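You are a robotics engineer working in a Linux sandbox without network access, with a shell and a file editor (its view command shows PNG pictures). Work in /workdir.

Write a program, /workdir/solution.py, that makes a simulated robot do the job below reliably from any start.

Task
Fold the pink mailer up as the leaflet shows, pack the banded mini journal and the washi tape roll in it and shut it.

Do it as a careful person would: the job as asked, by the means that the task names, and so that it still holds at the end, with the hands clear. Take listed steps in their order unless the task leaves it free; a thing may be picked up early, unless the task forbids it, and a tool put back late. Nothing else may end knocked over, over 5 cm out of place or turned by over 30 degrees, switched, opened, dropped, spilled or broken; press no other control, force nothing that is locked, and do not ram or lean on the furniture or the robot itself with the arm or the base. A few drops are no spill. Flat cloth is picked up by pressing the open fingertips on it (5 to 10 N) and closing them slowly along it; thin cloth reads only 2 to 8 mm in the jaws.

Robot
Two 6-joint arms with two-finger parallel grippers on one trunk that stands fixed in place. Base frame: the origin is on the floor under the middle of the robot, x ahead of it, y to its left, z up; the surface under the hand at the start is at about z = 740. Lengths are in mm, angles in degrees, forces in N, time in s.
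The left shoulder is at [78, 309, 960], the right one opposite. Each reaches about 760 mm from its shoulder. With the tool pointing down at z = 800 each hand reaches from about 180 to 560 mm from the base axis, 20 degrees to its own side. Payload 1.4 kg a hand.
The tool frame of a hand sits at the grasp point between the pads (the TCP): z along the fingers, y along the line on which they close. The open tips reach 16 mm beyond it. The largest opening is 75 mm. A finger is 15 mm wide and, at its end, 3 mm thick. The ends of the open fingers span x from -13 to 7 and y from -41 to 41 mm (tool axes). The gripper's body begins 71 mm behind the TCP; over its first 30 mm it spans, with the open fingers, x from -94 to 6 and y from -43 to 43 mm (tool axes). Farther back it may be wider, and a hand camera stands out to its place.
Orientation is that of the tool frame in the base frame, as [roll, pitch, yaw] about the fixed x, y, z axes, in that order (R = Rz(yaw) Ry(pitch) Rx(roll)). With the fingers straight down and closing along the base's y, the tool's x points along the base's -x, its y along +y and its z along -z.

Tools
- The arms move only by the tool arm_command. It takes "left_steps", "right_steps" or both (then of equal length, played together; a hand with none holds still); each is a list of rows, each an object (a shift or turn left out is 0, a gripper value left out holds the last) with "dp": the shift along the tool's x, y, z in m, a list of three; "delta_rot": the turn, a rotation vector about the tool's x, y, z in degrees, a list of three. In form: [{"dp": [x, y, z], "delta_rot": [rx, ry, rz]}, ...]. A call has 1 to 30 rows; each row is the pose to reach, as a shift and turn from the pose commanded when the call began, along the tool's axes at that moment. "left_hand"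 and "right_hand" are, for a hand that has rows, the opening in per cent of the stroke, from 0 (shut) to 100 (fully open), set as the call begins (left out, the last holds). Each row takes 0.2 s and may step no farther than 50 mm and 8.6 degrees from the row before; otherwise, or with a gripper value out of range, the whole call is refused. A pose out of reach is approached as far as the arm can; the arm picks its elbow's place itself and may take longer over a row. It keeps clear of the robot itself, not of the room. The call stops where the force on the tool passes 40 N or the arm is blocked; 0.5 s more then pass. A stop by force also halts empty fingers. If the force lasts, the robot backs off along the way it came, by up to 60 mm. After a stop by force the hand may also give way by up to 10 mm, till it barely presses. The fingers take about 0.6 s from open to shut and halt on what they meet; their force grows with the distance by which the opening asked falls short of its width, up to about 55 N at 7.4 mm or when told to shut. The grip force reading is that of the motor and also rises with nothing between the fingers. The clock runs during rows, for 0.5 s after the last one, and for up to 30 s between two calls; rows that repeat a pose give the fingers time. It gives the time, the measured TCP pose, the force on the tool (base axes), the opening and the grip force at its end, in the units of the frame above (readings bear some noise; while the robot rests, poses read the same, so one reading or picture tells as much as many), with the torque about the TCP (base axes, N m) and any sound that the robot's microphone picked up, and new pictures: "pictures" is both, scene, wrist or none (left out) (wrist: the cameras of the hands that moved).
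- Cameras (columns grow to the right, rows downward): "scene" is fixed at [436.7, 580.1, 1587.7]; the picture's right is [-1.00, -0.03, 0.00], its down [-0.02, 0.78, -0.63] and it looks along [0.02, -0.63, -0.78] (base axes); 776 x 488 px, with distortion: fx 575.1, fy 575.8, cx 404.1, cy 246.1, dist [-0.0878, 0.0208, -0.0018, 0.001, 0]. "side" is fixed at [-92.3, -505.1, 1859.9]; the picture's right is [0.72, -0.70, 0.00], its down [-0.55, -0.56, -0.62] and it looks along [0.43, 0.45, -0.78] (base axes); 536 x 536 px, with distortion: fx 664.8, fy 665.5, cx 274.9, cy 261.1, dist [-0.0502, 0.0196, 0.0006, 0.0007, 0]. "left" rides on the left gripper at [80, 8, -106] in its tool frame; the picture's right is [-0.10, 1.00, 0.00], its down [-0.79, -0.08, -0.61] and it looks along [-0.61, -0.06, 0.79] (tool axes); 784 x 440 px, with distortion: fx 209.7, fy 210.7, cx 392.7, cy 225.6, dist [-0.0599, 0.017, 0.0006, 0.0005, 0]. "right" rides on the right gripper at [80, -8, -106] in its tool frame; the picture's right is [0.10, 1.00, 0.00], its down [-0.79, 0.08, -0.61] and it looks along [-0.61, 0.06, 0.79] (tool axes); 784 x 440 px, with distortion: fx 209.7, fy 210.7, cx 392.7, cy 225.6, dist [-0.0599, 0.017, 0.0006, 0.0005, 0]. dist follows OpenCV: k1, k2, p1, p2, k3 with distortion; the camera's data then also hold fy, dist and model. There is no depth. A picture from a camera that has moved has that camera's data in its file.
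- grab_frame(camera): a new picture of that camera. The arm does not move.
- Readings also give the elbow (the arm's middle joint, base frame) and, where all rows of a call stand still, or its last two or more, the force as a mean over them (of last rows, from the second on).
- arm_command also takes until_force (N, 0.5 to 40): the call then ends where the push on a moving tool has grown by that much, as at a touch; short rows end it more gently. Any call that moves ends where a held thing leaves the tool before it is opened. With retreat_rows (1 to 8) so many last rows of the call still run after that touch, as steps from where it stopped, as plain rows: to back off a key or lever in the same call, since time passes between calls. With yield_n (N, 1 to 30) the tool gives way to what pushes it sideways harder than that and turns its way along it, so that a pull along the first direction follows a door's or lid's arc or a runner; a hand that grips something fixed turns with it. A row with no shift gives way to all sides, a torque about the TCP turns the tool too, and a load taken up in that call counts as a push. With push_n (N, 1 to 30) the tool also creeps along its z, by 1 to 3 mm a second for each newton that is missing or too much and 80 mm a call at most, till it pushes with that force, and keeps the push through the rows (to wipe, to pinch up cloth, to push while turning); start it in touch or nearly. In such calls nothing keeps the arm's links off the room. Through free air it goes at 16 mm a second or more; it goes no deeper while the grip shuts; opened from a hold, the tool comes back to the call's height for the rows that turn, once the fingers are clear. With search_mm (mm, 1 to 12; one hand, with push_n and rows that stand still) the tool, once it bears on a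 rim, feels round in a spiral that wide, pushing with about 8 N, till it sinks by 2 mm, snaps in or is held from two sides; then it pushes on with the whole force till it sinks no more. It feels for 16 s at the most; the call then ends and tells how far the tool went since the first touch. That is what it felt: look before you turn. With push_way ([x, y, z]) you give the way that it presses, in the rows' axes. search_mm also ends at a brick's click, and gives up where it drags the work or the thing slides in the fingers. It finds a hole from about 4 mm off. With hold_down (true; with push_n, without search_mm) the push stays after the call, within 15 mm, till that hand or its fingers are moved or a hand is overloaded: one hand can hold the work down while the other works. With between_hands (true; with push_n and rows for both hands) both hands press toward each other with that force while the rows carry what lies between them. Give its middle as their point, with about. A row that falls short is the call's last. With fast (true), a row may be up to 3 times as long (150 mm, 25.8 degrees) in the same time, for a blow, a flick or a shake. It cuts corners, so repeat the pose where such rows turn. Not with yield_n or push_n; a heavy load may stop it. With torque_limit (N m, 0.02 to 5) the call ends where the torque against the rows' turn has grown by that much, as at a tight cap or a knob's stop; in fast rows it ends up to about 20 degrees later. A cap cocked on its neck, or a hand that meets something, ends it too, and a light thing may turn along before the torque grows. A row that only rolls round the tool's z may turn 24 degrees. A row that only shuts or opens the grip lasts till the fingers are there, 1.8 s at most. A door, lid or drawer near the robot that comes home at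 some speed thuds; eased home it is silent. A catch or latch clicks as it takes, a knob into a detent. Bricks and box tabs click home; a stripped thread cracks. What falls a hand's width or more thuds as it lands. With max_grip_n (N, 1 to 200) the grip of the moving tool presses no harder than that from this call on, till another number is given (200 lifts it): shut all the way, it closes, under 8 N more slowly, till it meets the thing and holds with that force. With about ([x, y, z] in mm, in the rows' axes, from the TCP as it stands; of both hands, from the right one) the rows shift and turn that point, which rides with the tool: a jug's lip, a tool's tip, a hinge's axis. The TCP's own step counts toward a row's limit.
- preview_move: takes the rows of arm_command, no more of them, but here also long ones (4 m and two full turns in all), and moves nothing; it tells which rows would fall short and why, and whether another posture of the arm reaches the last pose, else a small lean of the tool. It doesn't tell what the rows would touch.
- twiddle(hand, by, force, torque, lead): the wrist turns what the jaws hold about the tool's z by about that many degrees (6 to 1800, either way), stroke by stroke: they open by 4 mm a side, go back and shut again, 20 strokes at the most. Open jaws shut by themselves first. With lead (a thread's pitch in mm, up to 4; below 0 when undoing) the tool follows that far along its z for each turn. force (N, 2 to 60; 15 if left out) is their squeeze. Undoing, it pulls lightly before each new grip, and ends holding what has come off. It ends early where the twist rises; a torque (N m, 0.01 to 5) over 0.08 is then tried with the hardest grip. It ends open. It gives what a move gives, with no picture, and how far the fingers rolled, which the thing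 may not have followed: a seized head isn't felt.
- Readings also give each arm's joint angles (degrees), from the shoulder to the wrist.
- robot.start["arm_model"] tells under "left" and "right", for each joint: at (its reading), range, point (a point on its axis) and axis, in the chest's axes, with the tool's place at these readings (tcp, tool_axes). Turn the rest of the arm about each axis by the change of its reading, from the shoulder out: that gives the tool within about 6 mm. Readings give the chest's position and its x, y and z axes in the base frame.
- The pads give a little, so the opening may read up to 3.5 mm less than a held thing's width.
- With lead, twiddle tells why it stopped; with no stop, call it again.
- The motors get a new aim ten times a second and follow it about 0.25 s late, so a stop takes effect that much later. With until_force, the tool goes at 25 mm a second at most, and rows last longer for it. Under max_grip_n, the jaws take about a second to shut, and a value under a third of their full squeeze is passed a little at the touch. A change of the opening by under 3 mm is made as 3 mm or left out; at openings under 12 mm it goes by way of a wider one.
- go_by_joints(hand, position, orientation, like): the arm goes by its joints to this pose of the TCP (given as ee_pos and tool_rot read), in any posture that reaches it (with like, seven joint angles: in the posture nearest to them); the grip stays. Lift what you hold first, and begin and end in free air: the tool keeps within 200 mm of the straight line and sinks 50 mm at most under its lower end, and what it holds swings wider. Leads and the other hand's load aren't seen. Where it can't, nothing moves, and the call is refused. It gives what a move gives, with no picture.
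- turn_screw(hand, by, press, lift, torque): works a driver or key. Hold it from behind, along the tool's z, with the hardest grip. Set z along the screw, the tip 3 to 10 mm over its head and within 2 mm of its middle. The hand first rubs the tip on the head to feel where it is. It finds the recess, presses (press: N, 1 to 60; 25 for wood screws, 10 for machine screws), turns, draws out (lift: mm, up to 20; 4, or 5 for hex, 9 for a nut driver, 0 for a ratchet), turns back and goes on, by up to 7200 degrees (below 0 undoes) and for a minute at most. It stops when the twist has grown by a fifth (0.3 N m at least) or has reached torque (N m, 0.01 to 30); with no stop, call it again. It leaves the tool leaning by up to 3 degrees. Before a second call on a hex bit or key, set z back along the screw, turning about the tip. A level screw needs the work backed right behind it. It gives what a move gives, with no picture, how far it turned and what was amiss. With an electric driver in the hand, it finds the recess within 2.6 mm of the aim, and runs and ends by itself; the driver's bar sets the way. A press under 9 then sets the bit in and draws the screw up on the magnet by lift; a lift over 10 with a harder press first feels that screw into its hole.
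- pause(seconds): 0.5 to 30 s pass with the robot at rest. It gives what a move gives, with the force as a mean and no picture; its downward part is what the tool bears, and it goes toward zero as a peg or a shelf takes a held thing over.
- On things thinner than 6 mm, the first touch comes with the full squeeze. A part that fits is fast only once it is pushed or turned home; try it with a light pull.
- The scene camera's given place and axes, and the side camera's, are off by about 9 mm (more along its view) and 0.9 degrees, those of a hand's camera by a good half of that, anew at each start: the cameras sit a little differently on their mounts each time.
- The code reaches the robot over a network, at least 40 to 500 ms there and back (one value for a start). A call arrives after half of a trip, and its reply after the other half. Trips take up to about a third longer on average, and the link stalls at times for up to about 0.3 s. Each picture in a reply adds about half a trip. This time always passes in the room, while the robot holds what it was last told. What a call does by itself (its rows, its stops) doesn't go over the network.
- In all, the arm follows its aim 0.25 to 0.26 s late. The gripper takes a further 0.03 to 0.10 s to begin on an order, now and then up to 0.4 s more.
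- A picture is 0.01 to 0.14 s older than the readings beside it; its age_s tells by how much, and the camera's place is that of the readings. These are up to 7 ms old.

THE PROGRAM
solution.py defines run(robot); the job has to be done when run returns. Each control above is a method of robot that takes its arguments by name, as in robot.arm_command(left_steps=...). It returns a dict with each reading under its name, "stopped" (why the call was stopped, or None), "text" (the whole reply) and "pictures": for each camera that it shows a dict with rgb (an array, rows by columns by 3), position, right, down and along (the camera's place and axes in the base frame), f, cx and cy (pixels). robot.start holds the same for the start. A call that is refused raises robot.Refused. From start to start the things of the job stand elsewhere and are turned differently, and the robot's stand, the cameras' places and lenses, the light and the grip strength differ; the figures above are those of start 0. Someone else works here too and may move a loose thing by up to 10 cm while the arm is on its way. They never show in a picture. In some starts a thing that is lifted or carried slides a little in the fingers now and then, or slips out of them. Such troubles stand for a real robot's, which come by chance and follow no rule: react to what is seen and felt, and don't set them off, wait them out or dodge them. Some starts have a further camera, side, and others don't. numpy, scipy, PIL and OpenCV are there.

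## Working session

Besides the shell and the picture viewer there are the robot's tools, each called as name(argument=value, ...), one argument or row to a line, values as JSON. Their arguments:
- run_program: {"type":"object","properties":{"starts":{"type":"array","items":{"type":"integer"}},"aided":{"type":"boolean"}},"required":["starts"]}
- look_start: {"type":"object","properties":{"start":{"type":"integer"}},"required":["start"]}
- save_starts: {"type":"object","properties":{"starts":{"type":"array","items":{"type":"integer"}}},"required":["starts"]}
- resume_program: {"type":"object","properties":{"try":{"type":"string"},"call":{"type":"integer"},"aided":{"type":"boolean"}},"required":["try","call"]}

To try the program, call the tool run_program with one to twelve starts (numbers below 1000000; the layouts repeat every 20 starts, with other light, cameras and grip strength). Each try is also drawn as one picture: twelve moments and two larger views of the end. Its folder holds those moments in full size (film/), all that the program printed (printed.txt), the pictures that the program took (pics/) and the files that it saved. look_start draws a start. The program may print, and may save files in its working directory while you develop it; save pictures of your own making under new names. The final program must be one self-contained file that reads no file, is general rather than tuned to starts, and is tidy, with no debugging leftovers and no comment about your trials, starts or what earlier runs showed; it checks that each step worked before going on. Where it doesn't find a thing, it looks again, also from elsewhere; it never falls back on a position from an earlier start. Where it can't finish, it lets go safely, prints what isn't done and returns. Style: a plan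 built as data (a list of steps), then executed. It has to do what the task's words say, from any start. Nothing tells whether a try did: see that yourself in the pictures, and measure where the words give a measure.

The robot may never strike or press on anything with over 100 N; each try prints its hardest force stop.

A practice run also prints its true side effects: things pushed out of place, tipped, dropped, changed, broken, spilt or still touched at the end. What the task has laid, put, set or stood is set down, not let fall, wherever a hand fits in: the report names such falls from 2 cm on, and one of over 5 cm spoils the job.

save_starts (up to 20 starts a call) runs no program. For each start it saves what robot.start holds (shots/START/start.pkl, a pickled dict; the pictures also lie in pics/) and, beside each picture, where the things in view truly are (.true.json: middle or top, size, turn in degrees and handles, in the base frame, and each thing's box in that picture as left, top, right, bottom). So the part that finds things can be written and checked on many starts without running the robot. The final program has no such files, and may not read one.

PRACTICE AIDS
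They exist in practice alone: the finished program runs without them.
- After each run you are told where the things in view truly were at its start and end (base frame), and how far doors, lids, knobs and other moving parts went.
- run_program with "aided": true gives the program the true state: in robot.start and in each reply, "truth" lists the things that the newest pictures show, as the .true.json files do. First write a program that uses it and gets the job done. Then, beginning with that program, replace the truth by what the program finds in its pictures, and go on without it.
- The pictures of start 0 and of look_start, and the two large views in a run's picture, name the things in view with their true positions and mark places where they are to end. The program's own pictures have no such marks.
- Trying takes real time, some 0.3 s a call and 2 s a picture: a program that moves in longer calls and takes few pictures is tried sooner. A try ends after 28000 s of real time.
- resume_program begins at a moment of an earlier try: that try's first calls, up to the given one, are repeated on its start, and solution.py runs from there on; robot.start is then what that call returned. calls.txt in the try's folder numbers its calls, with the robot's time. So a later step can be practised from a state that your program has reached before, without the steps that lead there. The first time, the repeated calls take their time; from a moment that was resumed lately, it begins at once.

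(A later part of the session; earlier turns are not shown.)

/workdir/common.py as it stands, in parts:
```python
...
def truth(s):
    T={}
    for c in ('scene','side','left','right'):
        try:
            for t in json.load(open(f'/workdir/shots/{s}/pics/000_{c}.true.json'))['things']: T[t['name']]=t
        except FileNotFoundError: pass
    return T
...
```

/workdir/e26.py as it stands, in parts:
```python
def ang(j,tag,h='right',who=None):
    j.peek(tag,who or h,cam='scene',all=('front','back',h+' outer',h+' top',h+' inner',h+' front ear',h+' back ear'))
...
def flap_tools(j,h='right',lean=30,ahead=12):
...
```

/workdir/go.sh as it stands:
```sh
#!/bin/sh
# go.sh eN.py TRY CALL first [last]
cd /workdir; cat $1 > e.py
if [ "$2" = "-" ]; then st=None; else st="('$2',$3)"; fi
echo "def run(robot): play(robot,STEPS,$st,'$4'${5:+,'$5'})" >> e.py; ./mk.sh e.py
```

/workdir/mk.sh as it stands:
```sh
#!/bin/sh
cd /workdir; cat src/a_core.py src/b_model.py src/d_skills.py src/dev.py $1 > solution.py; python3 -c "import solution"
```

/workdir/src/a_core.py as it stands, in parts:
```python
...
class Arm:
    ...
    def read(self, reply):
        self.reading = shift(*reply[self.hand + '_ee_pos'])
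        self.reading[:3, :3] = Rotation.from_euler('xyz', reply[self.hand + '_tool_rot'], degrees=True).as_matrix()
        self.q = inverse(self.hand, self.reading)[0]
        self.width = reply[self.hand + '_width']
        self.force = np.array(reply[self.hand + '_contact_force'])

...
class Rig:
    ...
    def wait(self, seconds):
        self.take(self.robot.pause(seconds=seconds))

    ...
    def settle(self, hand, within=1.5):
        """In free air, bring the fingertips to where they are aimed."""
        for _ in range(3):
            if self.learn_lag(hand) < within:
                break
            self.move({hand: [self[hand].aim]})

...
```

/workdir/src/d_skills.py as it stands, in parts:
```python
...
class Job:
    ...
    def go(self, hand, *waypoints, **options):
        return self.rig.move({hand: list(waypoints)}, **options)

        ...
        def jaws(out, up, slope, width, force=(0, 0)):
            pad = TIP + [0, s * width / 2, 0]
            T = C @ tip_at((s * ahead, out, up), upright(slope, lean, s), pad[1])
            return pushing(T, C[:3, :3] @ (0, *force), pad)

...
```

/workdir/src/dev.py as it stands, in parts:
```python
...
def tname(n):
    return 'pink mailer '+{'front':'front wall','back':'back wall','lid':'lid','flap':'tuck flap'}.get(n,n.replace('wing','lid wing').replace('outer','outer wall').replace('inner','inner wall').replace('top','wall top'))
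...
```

```bash
cd /workdir; for f in e26.py e27.py e28.py e32.py e33.py e34.py e35.py e20.py ol.py; do echo "#### $f"; cat $f; done
```

```text
#### e26.py
def ang(j,tag,h='right',who=None):
    j.peek(tag,who or h,cam='scene',all=('front','back',h+' outer',h+' top',h+' inner',h+' front ear',h+' back ear'))
def s_top(j):
    h='right'; name,grip=j.grips[h]=flap_grip(h,18)
    def bent(foot,top,inner,thrust,lift=0):
        b=j.box.folded({h+' outer':foot,h+' top':top,h+' inner':inner}); T=b.panel(name)@grip
        return pushing(T,b.panel(h+' outer')[:3,:3]@(0,-thrust,lift),apply(inv(T),b.panel(name)[:3,3]))
    j.go(h,bent(0,26,24,0,-4),bent(0,30,24,6,-4),bent(0,40,22,10,-4),speed=40); ang(j,'down'); assert j.seen.angles[h+' outer']<10
    j.go(h,*[bent(0,*r,10,-4) for r in [(52,18),(64,14),(76,11),(88,8),(94,6)]],speed=50); j.rig.wait(10); ang(j,'top'); assert j.seen.angles[h+' top']>75
    j.go(h,bent(2,82,8,0,0),bent(12,70,8,0,4),bent(26,57,8,0,4),bent(44,45,6,0,3),speed=50); j.rig.learn_lag(h,0.5); ang(j,'raised')
    j.go(h,bent(24,46,9,0),speed=50); j.rig[h].lag*=0; j.let_go(h)
def flap_tools(j,h='right',lean=30,ahead=12):
    s=SIDE[h]; C=j.box.hinge(h+' outer')
    def jaws(A,slope,width,force=(0,0)):
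        pad=TIP+[0,s*width/2,0]; T=C@tip_at((s*ahead,*A),upright(slope,np.interp(slope,[25,60],[8,lean]),s),pad[1]); return pushing(T,C[:3,:3]@(0,*force),pad)
    def pinch(ro,rt,ri,d,e,f=0,off=0):
        A=(polar(0,57.9,ro)+polar(0,6.9,ro+rt)+polar(0,d,ro+rt+ri)+polar(0,1.5,ro+rt+ri-90))[1:]
        B=(polar(0,57.9-e,ro)+polar(0,1.5,ro-90))[1:]; v=B-A; w=np.linalg.norm(v)
        return jaws(A+(off,0),90+np.degrees(np.arctan2(v[1],v[0])),w,polar(0,f,ro+90)[1:]),w
    return jaws,pinch
def s_poke(j):
    h='right'; jaws,pinch=flap_tools(j); ro=j.box.angles[h+' outer']
    def at(a,r=47,f=0,off=0): return jaws((polar(0,r,a)+polar(0,5,a-90))[1:]+(off,0),np.interp(a,[20,90],[28,55]),0,polar(0,f,a+90)[1:])
    j.reach(h,back_off(at(ro-3,off=25)[0],30),0); j.go(h,at(ro-3,off=25),speed=60); j.rig.settle(h,1.5)
    j.go(h,at(ro-3),at(30,f=3),at(45,f=4),at(60,f=4),speed=50); ang(j,'60'); assert j.seen.angles[h+' outer']>35; j.rig.learn_lag(h,0.5)
    j.go(h,at(75,f=3),at(89,f=3),speed=50); ang(j,'89'); j.rig.learn_lag(h,0.7); j.go(h,at(89,f=3)); j.rig.wait(10); ang(j,'89')
    j.rig[h].lag*=0; j.go(h,at(70),at(50),at(40,off=25),speed=60)
def s_roll(j):
    h='right'; jaws,pinch=flap_tools(j); ro=j.box.angles[h+' outer']
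    P,w=pinch(55,80,15,40,20,off=45); print('w',w)
    j.reach(h,P[0],w); j.rig.settle(h,1.5); ang(j,'ready')
    for rows in ([(55,80,15,40,20,1,20),(57,80,15,40,20,1)],[(70,80,15,40,20,2)],[(80,80,15,40,20,2),(88,80,15,40,20,2)]):
        j.go(h,*[pinch(*r)[0] for r in rows],speed=50); ang(j,str(rows[-1])); j.rig.learn_lag(h,0.5)
    for rt,ri,d,e in ((80,28,37,22),(80,42,34,24),(80,56,32,25),(80,70,30,26),(80,85,29,27),(80,100,28,28)):
        P,w=pinch(89,rt,ri,d,e,2)
        j.go(h,P,speed=30,width=w-1 if ri<100 else 0,max_grip_n=10,dwell=2 if ri<100 else 5); ang(j,'%d %d w%.0f'%(rt,ri,w)); j.rig.learn_lag(h,0.4)
STEPS=[('top',s_top),('poke',s_poke),('roll',s_roll)]
#### e27.py
exec(open('/workdir/e26.py').read())
def s_hold(j):
    j.let_go('left'); j.look(); j.hold('left',-30,-21,45,35,force=17,brace=(3,0))
def s_rfe(j): j.poke_ear('right','front',goal=135)
def s_rbe(j): j.poke_ear('right','back',goal=146)
def s_scoop(j): j.scoop('right')
def s_roll(j):
    h='right'; jaws,pinch=flap_tools(j); ro=j.box.angles[h+' outer']
    P,w=pinch(55,70,14,42,20,off=45)
    j.reach(h,P[0],w); j.rig.settle(h,1.5)
    for rows in ([(55,70,14,42,20,1,20),(57,70,14,42,20,1),(70,70,14,42,20,1)],[(80,70,14,42,20,1),(86,70,16,41,20,1)]):
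        j.go(h,*[pinch(*r)[0] for r in rows],speed=50); ang(j,str(rows[-1])); j.rig.learn_lag(h,0.5)
    for rt,ri,d,e in ((68,34,39,22),(66,52,36,24),(64,70,34,25),(62,86,32,26),(60,102,31,27),(60,120,31,27)):
        P,w=pinch(88,rt,ri,d,e,1.5)
        j.go(h,P,speed=30,width=w-1 if ri<120 else 0,max_grip_n=25 if ri<120 else 8,dwell=2 if ri<120 else 5); ang(j,'%d %d w%.0f'%(rt,ri,w)); j.rig.learn_lag(h,0.4)
STEPS=[('hold',s_hold),('rbe',s_rbe),('rfe',s_rfe),('scoop',s_scoop),('top',s_top),('poke',s_poke),('roll',s_roll)]
#### e28.py
exec(open('/workdir/e26.py').read())
def pusher(j,h,name,crease,p,turn):
    def at(a,f=0,off=4):
        b=j.box.folded({crease:a}); P=b.panel(name); T=tip_at(apply(P,(*p,-off)),rot(z=place_of(b.frame)[2])@leaning(h,*turn)); return pushing(T,P[:3,2]*f)
    return at
def s_back(j):
    h='right'; jaws,pinch=flap_tools(j); j.rig[h].lag*=0.3
    j.go(h,pinch(88,58,110,28,24,1)[0],speed=30); ang(j,'eased')
    j.unhold('left'); ang(j,'unheld'); at=pusher(j,'left','lid','back',(-98,70),(95,25,-105)); a=j.box.angles['back']
    j.reach('left',at(a-2,off=22)[0],0); j.rig.settle('left',2)
    j.go('left',at(a),at(78,1),speed=40); ang(j,'78',who='left')
    j.go('left',at(90,1.5),speed=40); ang(j,'90',who='left'); j.rig.learn_lag('left',0.7); j.go('left',at(92,1.5),speed=40); ang(j,'92',who='left')
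    j.go(h,pinch(89,62,118,28,26,0)[0],width=0,max_grip_n=30,dwell=5); ang(j,'30N')
    j.rig['left'].lag*=0; j.go('left',at(75,off=15),shift(z=30)@at(66,off=25)[0],speed=40); ang(j,'off')
def s_front(j):
    h='right'; jaws,pinch=flap_tools(j); at=pusher(j,'left','front','front',(35,45),(60,30,-160)); a=j.box.angles['front']
    j.reach('left',at(a-2,off=20)[0],0); j.rig.settle('left',2)
    j.go('left',at(a),at(84,4),speed=30); ang(j,'84',who='left')
    j.go('left',at(90,7),speed=30); ang(j,'90',who='left')
    j.go('left',at(92,10),speed=30); ang(j,'92',who='left')
    T=pinch(89,75,105,28,28,0)[0][0]
    j.go(h,T,width=0,max_grip_n=8,dwell=5); ang(j,'8N')
    j.go(h,pushing(shift(z=-4)@T,down(13)),speed=15,dwell=3); ang(j,'down')
    j.go(h,pushing(shift(z=-4)@T,down(13)),width=0,max_grip_n=200,dwell=5); ang(j,'55N')
STEPS=[('back',s_back),('front',s_front)]
#### e32.py
exec(open('/workdir/e28.py').read())
def s_lid(j):
    j.unhold('left'); h='left'
    grip=tip_at((-55,78,0),upright(0,-32,1)); up=j.box.folded({'back':89}); mid=j.box.folded({'back':87})
    T=mid.panel('lid')@grip; O=shift(*apply(j.box.panel('lid')@grip,TIP+[0,0,-30])-apply(T,TIP+[0,0,-30]))@T
    j.reach(h,back_off(O,60),62); j.rig.settle(h,2); j.go(h,O,speed=60); ang(j,'in',who=h)
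    j.go(h,O,pushing(T,down(1)),pushing(up.panel('lid')@grip,down(3)),width=0,max_grip_n=200,dwell=3,speed=60); ang(j,'bitten',who=h)
    assert j.rig[h].width>1
    j.box=up; j.grips[h]=('lid',grip); j.look()
    j.go(h,pushing(j.box.folded({'back':89,'lid':0}).panel('lid')@j.grips[h][1],down(6))); j.rig.learn_lag(h,0.7); j.go(h,(j.rig[h].aim,j.rig[h].push)); ang(j,'pressed',who=h)
def s_front(j):
    h='right'; at=pusher(j,h,'front','front',(-45,45),(45,25,50))
    j.reach(h,at(74,off=20)[0],0); j.rig.settle(h,2)
    for a in (85,92,96):
        j.go(h,at(a,0.5),speed=30); ang(j,'at %d'%a)
    j.go(h,at(74,off=20),speed=20); ang(j,'off')
STEPS=[('lid',s_lid),('front',s_front)]
#### e33.py
exec(open('/workdir/e28.py').read())
def s_tilt(j):
    h='left'; j.regrip(); B=j.box.folded({'back':89,'lid':9}).placed(372,200,-88)
    j.go(h,pushing(j.box.panel('lid')@j.grips[h][1],down(-1)),pushing(B.panel('lid')@j.grips[h][1],down(-1)),pushing(B.panel('lid')@j.grips[h][1],down(7)),speed=50); j.box=B; ang(j,'pressed',who=h)
def s_roll(j):
    h='right'; jaws,pinch=flap_tools(j,h,32,15); ro=j.box.angles[h+' outer']
    P,w=pinch(55,70,14,42,20,off=45)
    j.reach(h,P[0],w); j.rig.settle(h,1.5)
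    for rows in ([(55,70,14,42,20,1,20),(57,70,14,42,20,1),(70,70,14,42,20,1)],[(80,70,14,42,20,1),(86,70,16,41,20,1)]):
        j.go(h,*[pinch(*r)[0] for r in rows],speed=50); ang(j,str(rows[-1])); j.rig.learn_lag(h,0.5)
    for rt,ri,d,e in ((82,20,42,26),(90,32,42,32),(92,48,42,37),(92,64,42,40)):
        P,w=pinch(89,rt,ri,d,e,1)
        j.go(h,P,speed=30,width=w,max_grip_n=200,dwell=2); ang(j,'%d %d w%.0f'%(rt,ri,w)); j.rig.learn_lag(h,0.4)
def s_click(j):
    h='right'; jaws,pinch=flap_tools(j,h,32,15)
    P,w=pinch(89,90,90,42,42,0)
    j.go(h,P,speed=15,width=0,max_grip_n=20,dwell=6); ang(j,'20N')
    j.go(h,P,speed=15,width=0,max_grip_n=200,dwell=6); ang(j,'55N')
    j.go(h,P,width=30,dwell=3); ang(j,'open')
STEPS=[('tilt',s_tilt),('roll',s_roll),('click',s_click)]
#### e34.py
exec(open('/workdir/e28.py').read())
def s_click(j):
    h='right'; jaws,pinch=flap_tools(j,h,30,17); C=j.box.hinge(h+' outer'); a=j.rig[h]
    def where(t):
        T=inv(C)@a.pose; f=j.rig.reply['right_finger_force']; j.peek(t+' A%s sl%.0f grip %.1f'%(apply(T,TIP+[0,a.width/2,0])[1:],np.degrees(np.arctan2(-T[2,2],-T[1,2])),f),h)
        print('      ',[j.truth.get(tname('right '+n),{}).get('now') for n in ('outer','top','inner')])
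    j.go(h,jaws((-31,14),88,33,(0,-1)),width=33,speed=25,dwell=1)
    j.rig.learn_lag(h,0.5)
    j.go(h,jaws((-31,10),91,33),speed=15,dwell=1); where('down')
    for f,w in ((6,24),(9,16),(12,9)):
        P=jaws((-3.5-w/2,11),91,w,(0,0))
        j.go(h,P,speed=15,width=0,max_grip_n=f,dwell=8); where('%dN'%f)
    j.go(h,P,speed=15,width=0,max_grip_n=4,dwell=6); where('4N')
    j.go(h,jaws((-8,6),91,9,(0,-8)),speed=10,dwell=3); where('8 down')
    j.go(h,jaws((-8,3),91,9,(0,-15)),speed=10,dwell=3); where('15 down')
    j.rig.wait(20); where('20 s')
    j.go(h,jaws((-8,4),91,9),width=0,dwell=1); 
    j.go(h,jaws((-18,6),91,30),width=30,dwell=3); where('open')
STEPS=[('click',s_click)]
#### e35.py
exec(open('/workdir/e28.py').read())
def s_top(j):
    h='right'; jaws,pinch=flap_tools(j,h,30,17)
    j.go(h,jaws((-16,10),90,29),jaws((-18,75),90,29),speed=50); ang(j,'out')
    j.go(h,jaws((-4.5,70),90,0),width=0,speed=50,dwell=2); j.rig.settle(h,1); 
    j.go(h,jaws((-4.5,60),90,0),jaws((-4.5,59),90,0,(0,-5)),speed=14,dwell=2); ang(j,'5N')
    j.go(h,jaws((-4.5,59),90,0,(0,-12)),speed=14,dwell=2); ang(j,'12N')
    j.go(h,jaws((-4.5,59),90,0,(0,-20)),speed=14,dwell=2); ang(j,'20N')
    j.go(h,jaws((-4.5,61),90,0),jaws((-4.5,90),90,0),speed=40); ang(j,'off')
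    j.rig.wait(10); ang(j,'off')
STEPS=[('top',s_top)]
#### e20.py
def s_flick(j): j.flick('left'); j.unhold('right'); j.park('right')
def s_handle(j):
    j.take_flap('left',12); assert j.rig['left'].width>1
    j.bring(j.box.placed(360,220,-98,35))
def s_back(j):
    j.bite('right',*ear_grip('right','back',20),55,18); assert j.rig['right'].width>1
    j.bring(j.box.folded({'back':160,'right back ear':-8}).placed(357,130,-98,5,-7,86)); j.peek('twisted','right',cam='scene right')
    j.rig.wait(30)
    j.bring(j.box.folded({'back':86,'right back ear':0}).placed(360,220,-98,35)); j.let_go('right')
def s_tilt(j): j.bring(j.box.placed(365,222,-80,0,0,15)); j.peek('level'); j.bring(j.box.placed(368,225,-62,-33))
def s_front(j):
    j.bite('right',*ear_grip('right','front',40),55,8); assert j.rig['right'].width>1
    j.bring(j.box.folded({'front':160,'right front ear':-8}).placed(340,115,-101,20,5,115)); j.peek('twisted','right')
    j.rig.wait(30); j.rig.wait(30)
    B=j.box.folded({'front':86,'right front ear':0})
    j.bring(B.placed(355,200,-93,0,0,30),B.placed(355,200,-93)); j.let_go('right')
def s_press(j): j.bring(j.box,press=7); j.press_front('right')
def s_ears1(j):
    j.let_go('left'); j.look(); j.hold('left',-30,-21,45,35,force=18); j.look()
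    j.poke_ear('right','back'); j.look(); j.poke_ear('right','front')
def s_ears2(j):
    j.unhold('left'); j.park('left','right'); j.look()
    j.hold('right',30,-21,45,35,force=14); j.look()
    j.poke_ear('left','front'); j.look(); j.box=j.box.folded({'back':85}); j.poke_ear('left','back')
def s_stay(j,h): j.unhold(h); j.park(h); j.look(); j.stay(h)
STEPS=[('flick',s_flick),('handle',s_handle),('back',s_back),('tilt',s_tilt),('front',s_front),('press',s_press),('ears1',s_ears1),('ears2',s_ears2),
 ]
#### ol.py
import pickle,time,itertools
for _f in ('a_core','b_model','d_skills'): exec(open('/workdir/src/%s.py'%_f).read())
np.set_printoptions(precision=1, suppress=True, linewidth=200)
def state(run,n):
    d=pickle.load(open('/workdir/runs/%s/st_%d.pkl'%(run,n),'rb')); return Mailer(d['frame'],d['angles']),d
NM=list(PANELS); DT=[]
for n in NM:
    m=np.ones((420,400),np.uint8); cv2.fillPoly(m,[np.round(CORNERS[n][:,:2]+200).astype(np.int32)],0); DT.append(cv2.distanceTransform(m,cv2.DIST_L2,5))
DT=np.array(DT)
def dist(F,P):
    L=np.einsum('kji,knj->kni',F[:,:3,:3],P[None]-F[:,None,:3,3]); c=np.clip(np.round(L[...,:2]+200),0,399).astype(int)
    return np.hypot(DT[np.arange(len(F))[:,None],c[...,1],c[...,0]],L[...,2]).min(0)-1.5
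def fine(width):
    b=[]
    for z in np.arange(14,-34,-3.):
        back=np.interp(-z,[-14,-7,0,11,22,33],[-2,-11,-20,-35,-50,-98]); r=np.interp(-z,[-14,-7,0,11,22,33],[3,4,5,8,12,15])/2
        for x in np.linspace(back+r,7-r,2+int((7-back)/5)): b+=[(x,s*(width/2+r),z-r+2,r) for s in (-1,1)]
    return np.array(b)
def room(hand,T,F,width=0,other=None,skip=0):
    q=inverse(hand,T)[0]; b=arm_shape(hand,q,width); f=fine(width); f[:,:3]=apply(T,f[:,:3]); c=np.vstack([b,f]); c=c[np.linalg.norm(c[:,:3]-apply(T,TIP),axis=1)>skip]
    r=[(dist(F,c[:,:3])-c[:,3]).min(),(c[:,2]-c[:,3]-TABLE).min(),leeway(hand,[T])]
    if other is not None: r.append((np.linalg.norm(b[:,None,:3]-other[:,:3],axis=2)-other[:,3]-b[:,3:]).min())
    return np.array(r)
def frames(b): P=b.panels(); return np.array([P[n] for n in NM])
def search(hand,cases,other=None,width=0,H=range(-30,181,15),L=range(0,81,10),S=range(-180,180,20),top=4,wts=(1,1,0.7,0.3),skip=0):
    trees=[frames(b) for b,_ in cases]; out=[]
    for h,l,s in itertools.product(H,L,S):
        Ts=[tip_at(p,rot(z=place_of(b.frame)[2])@leaning(hand,h,l,s)) for b,p in cases]
        if leeway(hand,Ts)<2: continue
        r=np.min([room(hand,T,t,width,other,skip) for T,t in zip(Ts,trees)],0); out.append(((r*wts[:len(r)]).min(),(h,l,s),r))
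    out.sort(key=lambda x:-x[0])
    for o in out[:top]: print('  %.1f'%o[0],o[1],o[2])
```

```bash
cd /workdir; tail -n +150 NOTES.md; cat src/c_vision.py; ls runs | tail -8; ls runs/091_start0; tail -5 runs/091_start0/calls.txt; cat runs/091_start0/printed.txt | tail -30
```

```text
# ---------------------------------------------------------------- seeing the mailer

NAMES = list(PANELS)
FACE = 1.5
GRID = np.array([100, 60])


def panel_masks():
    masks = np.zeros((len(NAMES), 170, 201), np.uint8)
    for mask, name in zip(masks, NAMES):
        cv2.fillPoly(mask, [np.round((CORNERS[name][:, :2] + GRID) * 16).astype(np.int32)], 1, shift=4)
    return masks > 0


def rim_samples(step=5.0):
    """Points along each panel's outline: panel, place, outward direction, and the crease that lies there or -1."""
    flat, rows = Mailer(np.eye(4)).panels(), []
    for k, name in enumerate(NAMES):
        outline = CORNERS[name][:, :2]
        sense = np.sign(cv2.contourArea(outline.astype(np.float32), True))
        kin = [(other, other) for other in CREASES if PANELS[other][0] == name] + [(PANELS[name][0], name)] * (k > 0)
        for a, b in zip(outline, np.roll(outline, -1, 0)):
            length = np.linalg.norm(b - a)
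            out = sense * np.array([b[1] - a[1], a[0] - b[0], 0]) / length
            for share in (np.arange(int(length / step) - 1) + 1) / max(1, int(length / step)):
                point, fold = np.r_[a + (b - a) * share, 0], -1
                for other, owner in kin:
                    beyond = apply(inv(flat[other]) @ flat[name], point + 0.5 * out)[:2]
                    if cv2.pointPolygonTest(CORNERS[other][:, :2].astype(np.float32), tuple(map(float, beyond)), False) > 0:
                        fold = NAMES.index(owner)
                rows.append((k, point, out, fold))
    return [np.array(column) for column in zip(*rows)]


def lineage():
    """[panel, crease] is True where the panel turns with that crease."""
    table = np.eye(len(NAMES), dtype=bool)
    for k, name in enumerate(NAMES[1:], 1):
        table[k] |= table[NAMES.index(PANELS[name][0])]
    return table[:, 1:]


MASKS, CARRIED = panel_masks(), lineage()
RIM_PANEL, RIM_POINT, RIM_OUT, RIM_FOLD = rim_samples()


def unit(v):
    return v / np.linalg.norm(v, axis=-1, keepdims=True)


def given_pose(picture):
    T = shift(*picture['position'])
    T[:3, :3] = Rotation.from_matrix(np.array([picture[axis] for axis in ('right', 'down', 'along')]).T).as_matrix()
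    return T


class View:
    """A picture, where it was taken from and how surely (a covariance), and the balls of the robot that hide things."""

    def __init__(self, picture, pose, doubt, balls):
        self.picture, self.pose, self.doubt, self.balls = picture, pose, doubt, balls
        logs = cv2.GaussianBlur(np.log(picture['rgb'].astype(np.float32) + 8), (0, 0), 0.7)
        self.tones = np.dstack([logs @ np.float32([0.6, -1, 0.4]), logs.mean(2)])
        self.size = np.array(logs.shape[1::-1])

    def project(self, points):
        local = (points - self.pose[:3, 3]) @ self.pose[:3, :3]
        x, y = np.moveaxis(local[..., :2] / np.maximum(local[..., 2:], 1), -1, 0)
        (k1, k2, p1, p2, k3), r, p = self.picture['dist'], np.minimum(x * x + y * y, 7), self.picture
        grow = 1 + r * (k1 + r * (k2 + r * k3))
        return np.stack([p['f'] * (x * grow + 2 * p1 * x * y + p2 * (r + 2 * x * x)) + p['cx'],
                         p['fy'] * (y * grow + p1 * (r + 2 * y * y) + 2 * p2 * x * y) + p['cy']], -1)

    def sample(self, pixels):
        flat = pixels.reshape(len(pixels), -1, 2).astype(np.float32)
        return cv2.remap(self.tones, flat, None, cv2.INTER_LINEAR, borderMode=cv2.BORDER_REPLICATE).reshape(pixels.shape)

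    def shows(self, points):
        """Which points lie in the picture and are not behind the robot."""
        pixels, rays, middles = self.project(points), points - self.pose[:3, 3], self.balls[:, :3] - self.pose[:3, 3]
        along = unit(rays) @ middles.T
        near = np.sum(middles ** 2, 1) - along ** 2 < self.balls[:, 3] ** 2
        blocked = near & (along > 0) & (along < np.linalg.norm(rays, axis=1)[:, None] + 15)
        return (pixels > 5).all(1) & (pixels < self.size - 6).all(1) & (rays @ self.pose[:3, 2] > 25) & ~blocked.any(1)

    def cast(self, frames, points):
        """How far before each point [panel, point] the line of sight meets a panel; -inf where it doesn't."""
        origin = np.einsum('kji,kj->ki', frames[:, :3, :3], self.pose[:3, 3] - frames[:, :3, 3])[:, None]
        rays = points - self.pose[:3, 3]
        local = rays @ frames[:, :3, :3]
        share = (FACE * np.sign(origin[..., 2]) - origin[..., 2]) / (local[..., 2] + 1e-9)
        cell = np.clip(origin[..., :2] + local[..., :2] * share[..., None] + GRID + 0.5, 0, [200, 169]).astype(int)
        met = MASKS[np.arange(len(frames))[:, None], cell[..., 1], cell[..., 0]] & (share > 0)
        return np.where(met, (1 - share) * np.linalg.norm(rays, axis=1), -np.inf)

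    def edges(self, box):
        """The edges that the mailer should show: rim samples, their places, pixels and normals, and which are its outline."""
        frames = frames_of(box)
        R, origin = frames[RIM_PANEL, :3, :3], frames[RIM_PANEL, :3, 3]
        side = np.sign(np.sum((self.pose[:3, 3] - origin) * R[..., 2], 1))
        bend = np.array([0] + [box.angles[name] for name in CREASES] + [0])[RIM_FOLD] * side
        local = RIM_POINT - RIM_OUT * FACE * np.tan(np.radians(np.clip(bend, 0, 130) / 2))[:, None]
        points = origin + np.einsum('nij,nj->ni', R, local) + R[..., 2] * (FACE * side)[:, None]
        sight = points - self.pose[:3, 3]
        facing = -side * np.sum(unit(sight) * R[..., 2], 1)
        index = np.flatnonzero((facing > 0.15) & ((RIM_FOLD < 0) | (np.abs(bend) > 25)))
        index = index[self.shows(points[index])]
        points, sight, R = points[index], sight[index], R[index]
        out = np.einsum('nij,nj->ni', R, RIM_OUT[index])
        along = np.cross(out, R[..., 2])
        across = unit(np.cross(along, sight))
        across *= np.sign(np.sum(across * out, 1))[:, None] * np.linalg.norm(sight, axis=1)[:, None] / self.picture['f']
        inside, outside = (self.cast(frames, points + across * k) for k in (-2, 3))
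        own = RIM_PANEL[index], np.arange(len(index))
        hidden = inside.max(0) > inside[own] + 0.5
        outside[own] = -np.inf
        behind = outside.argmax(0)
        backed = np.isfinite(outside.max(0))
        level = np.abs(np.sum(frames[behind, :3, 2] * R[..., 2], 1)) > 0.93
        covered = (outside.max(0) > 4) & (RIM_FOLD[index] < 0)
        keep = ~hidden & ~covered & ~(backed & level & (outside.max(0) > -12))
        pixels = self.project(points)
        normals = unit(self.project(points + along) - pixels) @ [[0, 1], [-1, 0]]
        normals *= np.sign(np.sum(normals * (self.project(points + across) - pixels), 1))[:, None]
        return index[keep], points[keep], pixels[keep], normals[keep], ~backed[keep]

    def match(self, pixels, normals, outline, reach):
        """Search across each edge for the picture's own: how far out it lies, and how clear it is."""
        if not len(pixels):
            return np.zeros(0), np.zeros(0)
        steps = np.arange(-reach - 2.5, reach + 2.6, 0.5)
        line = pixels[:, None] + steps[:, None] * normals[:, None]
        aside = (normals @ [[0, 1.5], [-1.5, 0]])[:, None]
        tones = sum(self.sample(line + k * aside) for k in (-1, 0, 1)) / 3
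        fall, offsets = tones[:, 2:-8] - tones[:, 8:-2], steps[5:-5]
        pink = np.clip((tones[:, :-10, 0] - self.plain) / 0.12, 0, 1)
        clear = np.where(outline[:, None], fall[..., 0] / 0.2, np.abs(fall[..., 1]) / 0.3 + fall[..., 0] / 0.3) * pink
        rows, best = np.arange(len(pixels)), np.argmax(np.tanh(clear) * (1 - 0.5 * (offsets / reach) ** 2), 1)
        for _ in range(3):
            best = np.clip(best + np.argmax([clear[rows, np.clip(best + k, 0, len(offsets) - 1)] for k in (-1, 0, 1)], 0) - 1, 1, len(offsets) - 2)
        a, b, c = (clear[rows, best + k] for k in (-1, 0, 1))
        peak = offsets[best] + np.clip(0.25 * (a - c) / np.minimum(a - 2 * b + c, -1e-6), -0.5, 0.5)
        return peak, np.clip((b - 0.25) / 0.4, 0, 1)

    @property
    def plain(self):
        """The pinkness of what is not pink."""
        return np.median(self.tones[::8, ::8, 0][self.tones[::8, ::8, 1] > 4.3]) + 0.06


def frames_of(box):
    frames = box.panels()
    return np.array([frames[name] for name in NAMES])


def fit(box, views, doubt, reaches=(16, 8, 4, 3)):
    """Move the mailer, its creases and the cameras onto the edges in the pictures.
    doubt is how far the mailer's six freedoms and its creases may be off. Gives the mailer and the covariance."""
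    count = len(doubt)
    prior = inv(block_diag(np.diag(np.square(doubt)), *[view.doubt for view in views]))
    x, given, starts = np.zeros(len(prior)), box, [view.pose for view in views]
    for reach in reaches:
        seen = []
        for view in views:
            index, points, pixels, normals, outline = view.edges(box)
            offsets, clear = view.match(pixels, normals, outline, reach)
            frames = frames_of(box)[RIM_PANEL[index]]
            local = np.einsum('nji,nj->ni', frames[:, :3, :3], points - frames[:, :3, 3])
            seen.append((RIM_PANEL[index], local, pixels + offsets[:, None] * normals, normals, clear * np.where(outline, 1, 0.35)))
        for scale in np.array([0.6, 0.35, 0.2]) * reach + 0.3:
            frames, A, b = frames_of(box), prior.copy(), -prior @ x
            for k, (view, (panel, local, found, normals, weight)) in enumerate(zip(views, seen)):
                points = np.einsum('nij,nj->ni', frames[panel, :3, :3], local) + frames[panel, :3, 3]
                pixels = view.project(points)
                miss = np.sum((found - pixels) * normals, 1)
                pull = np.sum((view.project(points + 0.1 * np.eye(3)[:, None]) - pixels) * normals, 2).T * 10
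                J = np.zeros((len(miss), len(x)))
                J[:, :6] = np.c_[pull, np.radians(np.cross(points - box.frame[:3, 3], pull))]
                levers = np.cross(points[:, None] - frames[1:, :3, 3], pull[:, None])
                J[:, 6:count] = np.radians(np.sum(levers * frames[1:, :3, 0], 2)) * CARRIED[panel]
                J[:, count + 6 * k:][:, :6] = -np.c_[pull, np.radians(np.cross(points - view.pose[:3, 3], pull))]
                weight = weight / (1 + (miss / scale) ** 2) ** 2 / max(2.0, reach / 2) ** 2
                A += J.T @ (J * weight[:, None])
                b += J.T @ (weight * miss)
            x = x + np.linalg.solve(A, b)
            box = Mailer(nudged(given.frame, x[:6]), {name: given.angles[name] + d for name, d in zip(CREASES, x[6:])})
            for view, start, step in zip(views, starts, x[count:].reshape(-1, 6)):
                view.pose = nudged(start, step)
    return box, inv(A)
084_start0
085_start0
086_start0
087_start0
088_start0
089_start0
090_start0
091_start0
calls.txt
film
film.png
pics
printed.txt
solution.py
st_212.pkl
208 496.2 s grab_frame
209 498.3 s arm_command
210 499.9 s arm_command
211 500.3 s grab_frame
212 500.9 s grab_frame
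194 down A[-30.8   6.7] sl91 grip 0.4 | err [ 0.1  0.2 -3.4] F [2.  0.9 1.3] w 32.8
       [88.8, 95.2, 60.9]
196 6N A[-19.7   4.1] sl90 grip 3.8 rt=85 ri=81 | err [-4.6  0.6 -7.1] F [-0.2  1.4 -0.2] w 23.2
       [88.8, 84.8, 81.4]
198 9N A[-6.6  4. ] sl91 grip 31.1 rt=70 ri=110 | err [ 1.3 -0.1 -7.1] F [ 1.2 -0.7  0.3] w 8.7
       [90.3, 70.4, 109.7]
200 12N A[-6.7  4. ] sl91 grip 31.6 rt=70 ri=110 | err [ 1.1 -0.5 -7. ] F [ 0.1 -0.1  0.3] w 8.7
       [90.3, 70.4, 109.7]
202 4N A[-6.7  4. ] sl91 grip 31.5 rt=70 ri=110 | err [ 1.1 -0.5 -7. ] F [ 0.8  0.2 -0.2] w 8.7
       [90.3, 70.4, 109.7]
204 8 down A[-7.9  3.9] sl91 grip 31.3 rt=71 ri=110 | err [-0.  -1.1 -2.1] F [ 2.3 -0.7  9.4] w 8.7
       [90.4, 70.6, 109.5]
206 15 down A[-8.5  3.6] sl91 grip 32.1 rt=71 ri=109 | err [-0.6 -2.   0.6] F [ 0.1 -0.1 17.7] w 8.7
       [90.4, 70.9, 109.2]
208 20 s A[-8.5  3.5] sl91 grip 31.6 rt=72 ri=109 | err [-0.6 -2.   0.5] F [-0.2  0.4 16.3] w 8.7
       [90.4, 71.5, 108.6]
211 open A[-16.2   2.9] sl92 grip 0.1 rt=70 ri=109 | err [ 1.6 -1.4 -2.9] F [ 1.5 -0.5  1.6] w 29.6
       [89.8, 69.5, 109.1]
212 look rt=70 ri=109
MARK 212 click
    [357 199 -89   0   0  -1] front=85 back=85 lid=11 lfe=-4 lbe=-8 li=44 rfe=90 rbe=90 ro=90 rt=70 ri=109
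```

```bash
cd /workdir; cat > e36.py <<'EOF'
exec(open('/workdir/e28.py').read())
def s_top(j):
    h='right'; jaws,pinch=flap_tools(j,h,30,17)
    keys=set(j.rig.reply)
    def a(t):
        r=j.rig.reply; x=set(r)-keys
        ang(j,t); print('    ',[j.truth.get(tname('right '+n),{}).get('now') for n in ('outer','top','inner')],{k:r[k] for k in x}, [l for l in r['text'].split('\n') if 'click' in l])
    j.go(h,jaws((-22,8),90,40),width=40,speed=50,dwell=1); a('wide'); print(j.rig.reply['text'][:900]); print(j.truth[tname('right inner')])
    j.go(h,jaws((-22,75),90,40),speed=50); a('out')
    j.go(h,jaws((-4.5,70),90,0),width=0,speed=50,dwell=2); j.rig.settle(h,1); 
    j.go(h,jaws((-4.5,60),90,0),jaws((-4.5,59),90,0,(0,-5)),speed=14,dwell=2); a('5N')
    j.go(h,jaws((-4.5,59),90,0,(0,-12)),speed=14,dwell=2); a('12N')
    j.go(h,jaws((-4.5,59),90,0,(0,-20)),speed=14,dwell=2); a('20N')
    j.go(h,jaws((-4.5,61),90,0),jaws((-4.5,90),90,0),speed=40); a('off')
    j.rig.wait(10); a('off')
STEPS=[('top',s_top)]
EOF
./go.sh e36.py 091_start0 212 top
```

```text
(no output)
```

resume_program(
  try="091_start0",
  call=212,
  aided=true,
)

```text
start 0: the program ran to its end; ended at 534 s after 19 calls; force stops 0; side effects: mailer lid is still touched; mailer left dust is still touched; mailer right inner is still touched; picture: runs/092_start0/film.png
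truly, at the start (base frame, mm): pink mailer middle [390.0, 70.0, 741.0], turned -108.0 degrees; banded mini journal middle [508.0, -229.0, 752.0], turned -5.0 degrees; pink mailer inside top [394.0, 69.0, 743.0], turned -108.0 degrees; washi tape roll middle [495.0, -323.0, 752.0], turned 171.0 degrees; order board middle [503.0, -269.0, 742.0], turned -9.0 degrees; pink mailer right inner wall middle [333.0, -102.0, 741.0], turned to -0.0 degrees (shut 90.0, open 0.0); pink mailer right wall top middle [343.0, -72.0, 741.0], turned to -0.0 degrees (shut 90.0, open 0.0); pink mailer right back ear middle [431.0, -57.0, 741.0], turned to 0.0 degrees (shut 90.0, open 0.0); pink mailer right outer wall middle [353.0, -42.0, 741.0], turned to -0.0 degrees (shut 90.0, open 0.0); pink mailer right lid wing middle [511.0, -73.0, 741.0], turned to 0.0 degrees (shut 90.0, open 0.0); pink mailer right front ear middle [281.0, -7.0, 741.0], turned to -0.0 degrees (shut 90.0, open 0.0); pink mailer left front ear middle [349.0, 197.0, 741.0], turned to -0.0 degrees (shut 90.0, open 0.0); pink mailer back wall middle [467.0, 45.0, 741.0], turned to -0.0 degrees (shut 90.0, open 0.0); pink mailer left inner wall middle [447.0, 242.0, 741.0], turned to -0.0 degrees (shut 90.0, open 0.0); pink mailer lid middle [542.0, 20.0, 741.0], turned to -0.0 degrees (shut 90.0, open 0.0); pink mailer left wall top middle [437.0, 212.0, 741.0], turned to -0.0 degrees (shut 90.0, open 0.0)
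truly, at the end (base frame, mm): pink mailer middle [357.0, 199.0, 741.0], turned -89.0 degrees; banded mini journal middle [508.0, -229.0, 752.0], turned -5.0 degrees; pink mailer inside top [361.0, 199.0, 743.0], turned -89.0 degrees; washi tape roll middle [495.0, -323.0, 752.0], turned 171.0 degrees; pink mailer right inner wall middle [358.0, 97.0, 796.0], turned to 66.0 degrees (shut 90.0, open 0.0); pink mailer left lid wing middle [406.0, 298.0, 849.0], turned to 0.2 degrees (shut 90.0, open 0.0); pink mailer right front ear middle [326.0, 110.0, 771.0], turned to 80.4 degrees (shut 90.0, open 0.0); pink mailer right wall top middle [358.0, 70.0, 785.0], turned to 54.9 degrees (shut 90.0, open 0.0); pink mailer right outer wall middle [358.0, 90.0, 762.0], turned to 43.5 degrees (shut 90.0, open 0.0); pink mailer lid middle [407.0, 200.0, 849.0], turned to 11.4 degrees (shut 90.0, open 0.0); pink mailer right back ear middle [389.0, 112.0, 771.0], turned to 81.9 degrees (shut 90.0, open 0.0); pink mailer tuck flap middle [398.0, 200.0, 924.0], turned to -0.0 degrees (shut 90.0, open 0.0); pink mailer right lid wing middle [408.0, 102.0, 849.0], turned to 0.1 degrees (shut 90.0, open 0.0); pink mailer front wall middle [303.0, 199.0, 770.0], turned to 85.1 degrees (shut 90.0, open 0.0); pink mailer left back ear middle [412.0, 307.0, 769.0], turned to -7.8 degrees (shut 90.0, open 0.0); pink mailer back wall middle [411.0, 200.0, 771.0], turned to 85.3 degrees (shut 90.0, open 0.0)
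truly, parts that move: pink mailer right inner wall turns from 90 (shut) to 0 (open) degrees: -0 at the start, -0 to 109.7 on the way, 66 at the end; pink mailer right wall top turns from 90 (shut) to 0 (open) degrees: -0 at the start, -0 to 95.2 on the way, 54.9 at the end; pink mailer right back ear turns from 90 (shut) to 0 (open) degrees: 0 at the start, 0 to 89.8 on the way, 81.9 at the end; pink mailer right outer wall turns from 90 (shut) to 0 (open) degrees: -0 at the start, -0 to 90.4 on the way, 43.5 at the end; pink mailer right lid wing turns from 90 (shut) to 0 (open) degrees: 0 at the start, 0 to 0.1 on the way, 0.1 at the end; pink mailer right front ear turns from 90 (shut) to 0 (open) degrees: -0 at the start, -0 to 89.8 on the way, 80.4 at the end; pink mailer left front ear turns from 90 (shut) to 0 (open) degrees: -0 at the start, -0 to -0 on the way, -0 at the end; pink mailer back wall turns from 90 (shut) to 0 (open) degrees: -0 at the start, -0 to 85.9 on the way, 85.3 at the end
.9, 765.9]
right_tool_rot: [178.5, 30.0, 179.3]
right_contact_force: [0.5, 0.8, 2.0]
right_torque: [0.0, -0.02, 0.0]
right_width: 39.7
right_finger_force: 0.1
right_joint angles: [61.4, 53.3, 0.0, 77.6, 32.6, 115.4, 57.9]
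right_elbow: [171.0, -97.0, 1118.0]
right joints allow a turn about the tool's z of: [60.0, -180.0]
chest position: [-0.0, -0.2, 959.8]
chest axes: [[1.0, 0.0, 0.0001], [0.0, 1.0, 0.0001], [-0.0001, -0.0001, 1.0]]
{'name': 'pink mailer right inner wall', 'centre': [358.0, 118.0, 774.0], 'handles': [[358.0, 119.0, 753.0]], 'moves': 'turns', 'axis': [-1.0, -0.01, 0.0], 'pivot': [358.0, 117.0, 802.0], 'now': 109.0, 'shut_open': [90.0, 0.0]}
216 out front=85 back=85 ro=90 rt=70 ri=109 rfe=90 rbe=90 | err [  9.9  -5.  -14.8] F [ 0.9  0.8 -0.3] w 39.7
     [89.8, 69.6, 108.8] {"right joints allow a turn about the tool's z of": [60.0, -180.0]} []
222 5N front=85 back=85 ro=51 rt=56 ri=62 rfe=82 rbe=83 | err [-1.6 -1.3  3.3] F [ 1.1 -0.   5.2] w 0.0
     [50.6, 56.5, 62.2] {'right_mean force': [0.54, 0.39, 5.56], 'left_mean force': [0.15, 0.2, 5.96], "right joints allow a turn about the tool's z of": [60.0, -180.0]} []
224 12N front=85 back=85 ro=51 rt=52 ri=67 rfe=83 rbe=83 | err [-2.4 -1.2  2.8] F [ 0.5 -0.2 11.7] w 0.0
     [51.2, 52.4, 66.8] {'right_mean force': [-0.69, 0.09, 11.61], 'left_mean force': [0.51, 0.36, 5.61], "right joints allow a turn about the tool's z of": [60.0, -180.0]} []
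225 !! right hand out of reach, approached as far as the arm can: row 1 (row 1: the arm would meet the robot's body; short by 4.0 mm and 1.0 degrees)
226 20N front=85 back=85 ro=52 rt=51 ri=68 rfe=84 rbe=84 | err [0. 0. 0.] F [ 3.3 -2.6 13.1] w 0.0
     [51.7, 51.1, 68.3] {'right hand out of reach, approached as far as the arm can': "row 1 (row 1: the arm would meet the robot's body; short by 4.0 mm and 1.0 degrees)", "right joints allow a turn about the tool's z of": [60.0, -180.0]} []
228 off front=85 back=85 ro=45 rt=55 ri=66 rfe=81 rbe=82 | err [ 21.1 -14.6 -32.9] F [ 3.3 -1.3  1.5] w 0.0
     [44.6, 54.6, 66.0] {"right joints allow a turn about the tool's z of": [60.0, -180.0]} []
230 off front=85 back=85 ro=44 rt=55 ri=66 rfe=80 rbe=82 | err [ 22.9 -16.5 -34.6] F [ 2.1 -0.5  4.7] w 0.0
     [43.6, 54.9, 66.0] {'right_mean force': [-0.99, -2.62, 3.88], 'left_mean force': [0.35, 0.09, 5.68]} []
231 look rfe=80 rbe=82 ro=44 rt=55 ri=66
MARK 231 top
    [357 199 -89   0   0  -1] front=85 back=85 lid=11 lfe=-4 lbe=-8 li=44 rfe=80 rbe=82 ro=44 rt=55 ri=66
```

```bash
cd /workdir; cat > e36.py <<'EOF'
exec(open('/workdir/e28.py').read())
def s_top(j):
    h='right'; jaws,pinch=flap_tools(j,h,30,17); print(j.rig[h].lag)
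    def a(t):
        r=j.rig.reply
        ang(j,t); print('    ',[j.truth.get(tname('right '+n),{}).get('now') for n in ('outer','top','inner')], [l for l in r['text'].split('\n') if 'click' in l])
    j.go(h,jaws((-22,8),90,40),width=40,speed=50,dwell=1); j.rig[h].lag*=0
    j.go(h,jaws((-22,85),90,40),speed=50); j.rig.settle(h,1); a('out')
    jaws,pinch=flap_tools(j,h,20,0)
    j.go(h,jaws((-6,80),90,0),width=0,speed=50,dwell=2); j.go(h,jaws((-6,70),90,0),speed=30); j.rig.settle(h,0.7); a('above')
    j.go(h,jaws((-6,61),90,0),jaws((-6,60),90,0,(0,-3)),speed=14,dwell=2); a('3N')
    j.go(h,jaws((-6,59),90,0,(0,-7)),speed=14,dwell=2); a('7N')
    j.go(h,jaws((-6,59),90,0,(0,-12)),speed=14,dwell=2); a('12N')
    j.go(h,jaws((-6,59),90,0,(0,-17)),speed=14,dwell=2); a('17N')
    j.go(h,jaws((-6,61),90,0),jaws((-6,90),90,0),speed=40); a('off')
    j.rig.wait(10); a('off')
STEPS=[('top',s_top)]
EOF
./go.sh e36.py 091_start0 212 top
```

```text
(no output)
```

resume_program(
  try="091_start0",
  call=212,
  aided=true,
)

```text
start 0: the program ran to its end; ended at 542 s after 25 calls; force stops 0; side effects: mailer lid is still touched; mailer left dust is still touched; mailer right inner is still touched; picture: runs/093_start0/film.png
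truly, at the start (base frame, mm): pink mailer middle [390.0, 70.0, 741.0], turned -108.0 degrees; banded mini journal middle [508.0, -229.0, 752.0], turned -5.0 degrees; pink mailer inside top [394.0, 69.0, 743.0], turned -108.0 degrees; washi tape roll middle [495.0, -323.0, 752.0], turned 171.0 degrees; order board middle [503.0, -269.0, 742.0], turned -9.0 degrees; pink mailer right inner wall middle [333.0, -102.0, 741.0], turned to -0.0 degrees (shut 90.0, open 0.0); pink mailer right wall top middle [343.0, -72.0, 741.0], turned to -0.0 degrees (shut 90.0, open 0.0); pink mailer right back ear middle [431.0, -57.0, 741.0], turned to 0.0 degrees (shut 90.0, open 0.0); pink mailer right outer wall middle [353.0, -42.0, 741.0], turned to -0.0 degrees (shut 90.0, open 0.0); pink mailer right lid wing middle [511.0, -73.0, 741.0], turned to 0.0 degrees (shut 90.0, open 0.0); pink mailer right front ear middle [281.0, -7.0, 741.0], turned to -0.0 degrees (shut 90.0, open 0.0); pink mailer left front ear middle [349.0, 197.0, 741.0], turned to -0.0 degrees (shut 90.0, open 0.0); pink mailer back wall middle [467.0, 45.0, 741.0], turned to -0.0 degrees (shut 90.0, open 0.0); pink mailer left inner wall middle [447.0, 242.0, 741.0], turned to -0.0 degrees (shut 90.0, open 0.0); pink mailer lid middle [542.0, 20.0, 741.0], turned to -0.0 degrees (shut 90.0, open 0.0); pink mailer left wall top middle [437.0, 212.0, 741.0], turned to -0.0 degrees (shut 90.0, open 0.0)
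truly, at the end (base frame, mm): pink mailer middle [372.0, 186.0, 748.0], turned -85.0 degrees; banded mini journal middle [508.0, -229.0, 752.0], turned -5.0 degrees; pink mailer inside top [376.0, 186.0, 749.0], turned -85.0 degrees; washi tape roll middle [495.0, -323.0, 752.0], turned 171.0 degrees; pink mailer right wall top middle [379.0, 102.0, 811.0], turned to 70.1 degrees (shut 90.0, open 0.0); pink mailer right front ear middle [348.0, 100.0, 781.0], turned to 89.2 degrees (shut 90.0, open 0.0); pink mailer right inner wall middle [378.0, 116.0, 786.0], turned to 87.6 degrees (shut 90.0, open 0.0); pink mailer left lid wing middle [417.0, 293.0, 852.0], turned to -3.2 degrees (shut 90.0, open 0.0); pink mailer right outer wall middle [380.0, 99.0, 781.0], turned to 88.3 degrees (shut 90.0, open 0.0); pink mailer right back ear middle [413.0, 106.0, 783.0], turned to 89.1 degrees (shut 90.0, open 0.0); pink mailer lid middle [425.0, 196.0, 856.0], turned to 13.9 degrees (shut 90.0, open 0.0); pink mailer tuck flap middle [417.0, 198.0, 931.0], turned to -1.4 degrees (shut 90.0, open 0.0); pink mailer front wall middle [318.0, 182.0, 775.0], turned to 84.8 degrees (shut 90.0, open 0.0); pink mailer right lid wing middle [434.0, 98.0, 860.0], turned to 0.1 degrees (shut 90.0, open 0.0); pink mailer back wall middle [427.0, 192.0, 778.0], turned to 81.6 degrees (shut 90.0, open 0.0); pink mailer left back ear middle [420.0, 299.0, 771.0], turned to -7.8 degrees (shut 90.0, open 0.0)
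truly, parts that move: pink mailer right inner wall turns from 90 (shut) to 0 (open) degrees: -0 at the start, -0 to 109.1 on the way, 87.6 at the end; pink mailer right wall top turns from 90 (shut) to 0 (open) degrees: -0 at the start, -0 to 76.2 on the way, 70.1 at the end; pink mailer right back ear turns from 90 (shut) to 0 (open) degrees: 0 at the start, 0 to 89.5 on the way, 89.1 at the end; pink mailer right outer wall turns from 90 (shut) to 0 (open) degrees: -0 at the start, -0 to 89.8 on the way, 88.3 at the end; pink mailer right lid wing turns from 90 (shut) to 0 (open) degrees: 0 at the start, 0 to 0.1 on the way, 0.1 at the end; pink mailer right front ear turns from 90 (shut) to 0 (open) degrees: -0 at the start, -0 to 89.5 on the way, 89.2 at the end; pink mailer left front ear turns from 90 (shut) to 0 (open) degrees: -0 at the start, -0 to -0 on the way, -0 at the end; pink mailer back wall turns from 90 (shut) to 0 (open) degrees: -0 at the start, -0 to 85.3 on the way, 81.6 at the end
[ 0.2  1.1  0.5  1.1 -0.4 -0.1]
218 out front=85 back=85 ro=90 rt=70 ri=108 rfe=90 rbe=90 | err [-0.7 -0.2  1.2] F [ 1.5 -0.6 -1.4] w 39.7
     [89.8, 69.8, 108.4] []
224 above front=85 back=85 ro=90 rt=70 ri=108 rfe=89 rbe=89 moved [ 2  6  7 -7  0  5] | err [-2.7 -3.4 -0.8] F [-1.2 -5.4  3. ] w 0.0
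     [89.7, 69.9, 107.5] []
226 3N front=85 back=85 ro=90 rt=70 ri=107 rfe=89 rbe=89 moved [ 1  8  8 -9  0  5] | err [-0.5 -0.7 -2.4] F [-1.3 -6.7  4.6] w 0.0
     [89.6, 70.0, 106.7] []
228 7N front=85 back=84 ro=89 rt=70 ri=98 rfe=89 rbe=89 moved [  2   8  10 -11   0   6] | err [-2.4  2.  -2.8] F [-1.5 -4.4  7.7] w 0.0
     [88.9, 69.7, 98.0] []
230 12N front=85 back=84 ro=89 rt=73 ri=93 rfe=89 rbe=89 moved [  2   8  10 -12   0   6] | err [-4.1  3.7 -3.4] F [-0.9 -5.8 12.7] w 0.0
     [88.7, 72.7, 93.0] []
232 17N front=85 back=81 ro=89 rt=76 ri=95 rfe=89 rbe=89 moved [ 4 12  0  0  0  5] | err [ -4.6  -3.1 -34.8] F [-4.7 -3.3  9. ] w 0.0
     [89.1, 76.2, 94.7] []
234 off front=85 back=82 ro=88 rt=71 ri=89 rfe=89 rbe=89 moved [13 15  6  1 -2  5] | err [  7.6  -6.4 -34.4] F [-4.4 -2.4 -5.5] w 0.0
     [88.5, 71.1, 89.1] []
236 off front=85 back=82 ro=88 rt=70 ri=88 rfe=89 rbe=89 moved [13 15  6  1 -2  5] | err [  7.3  -6.  -34.1] F [-3.2 -4.6 -2.7] w 0.0
     [88.4, 70.2, 87.6] []
237 look back=82 lid=14 lw=-3 ri=88 moved [13 15  6  1 -2  5]
MARK 237 top
    [372 186 -85   1  -2  -1] front=85 back=82 lid=14 lfe=-4 lbe=-8 lw=-3 li=44 rfe=89 rbe=89 ro=88 rt=70 ri=88
```

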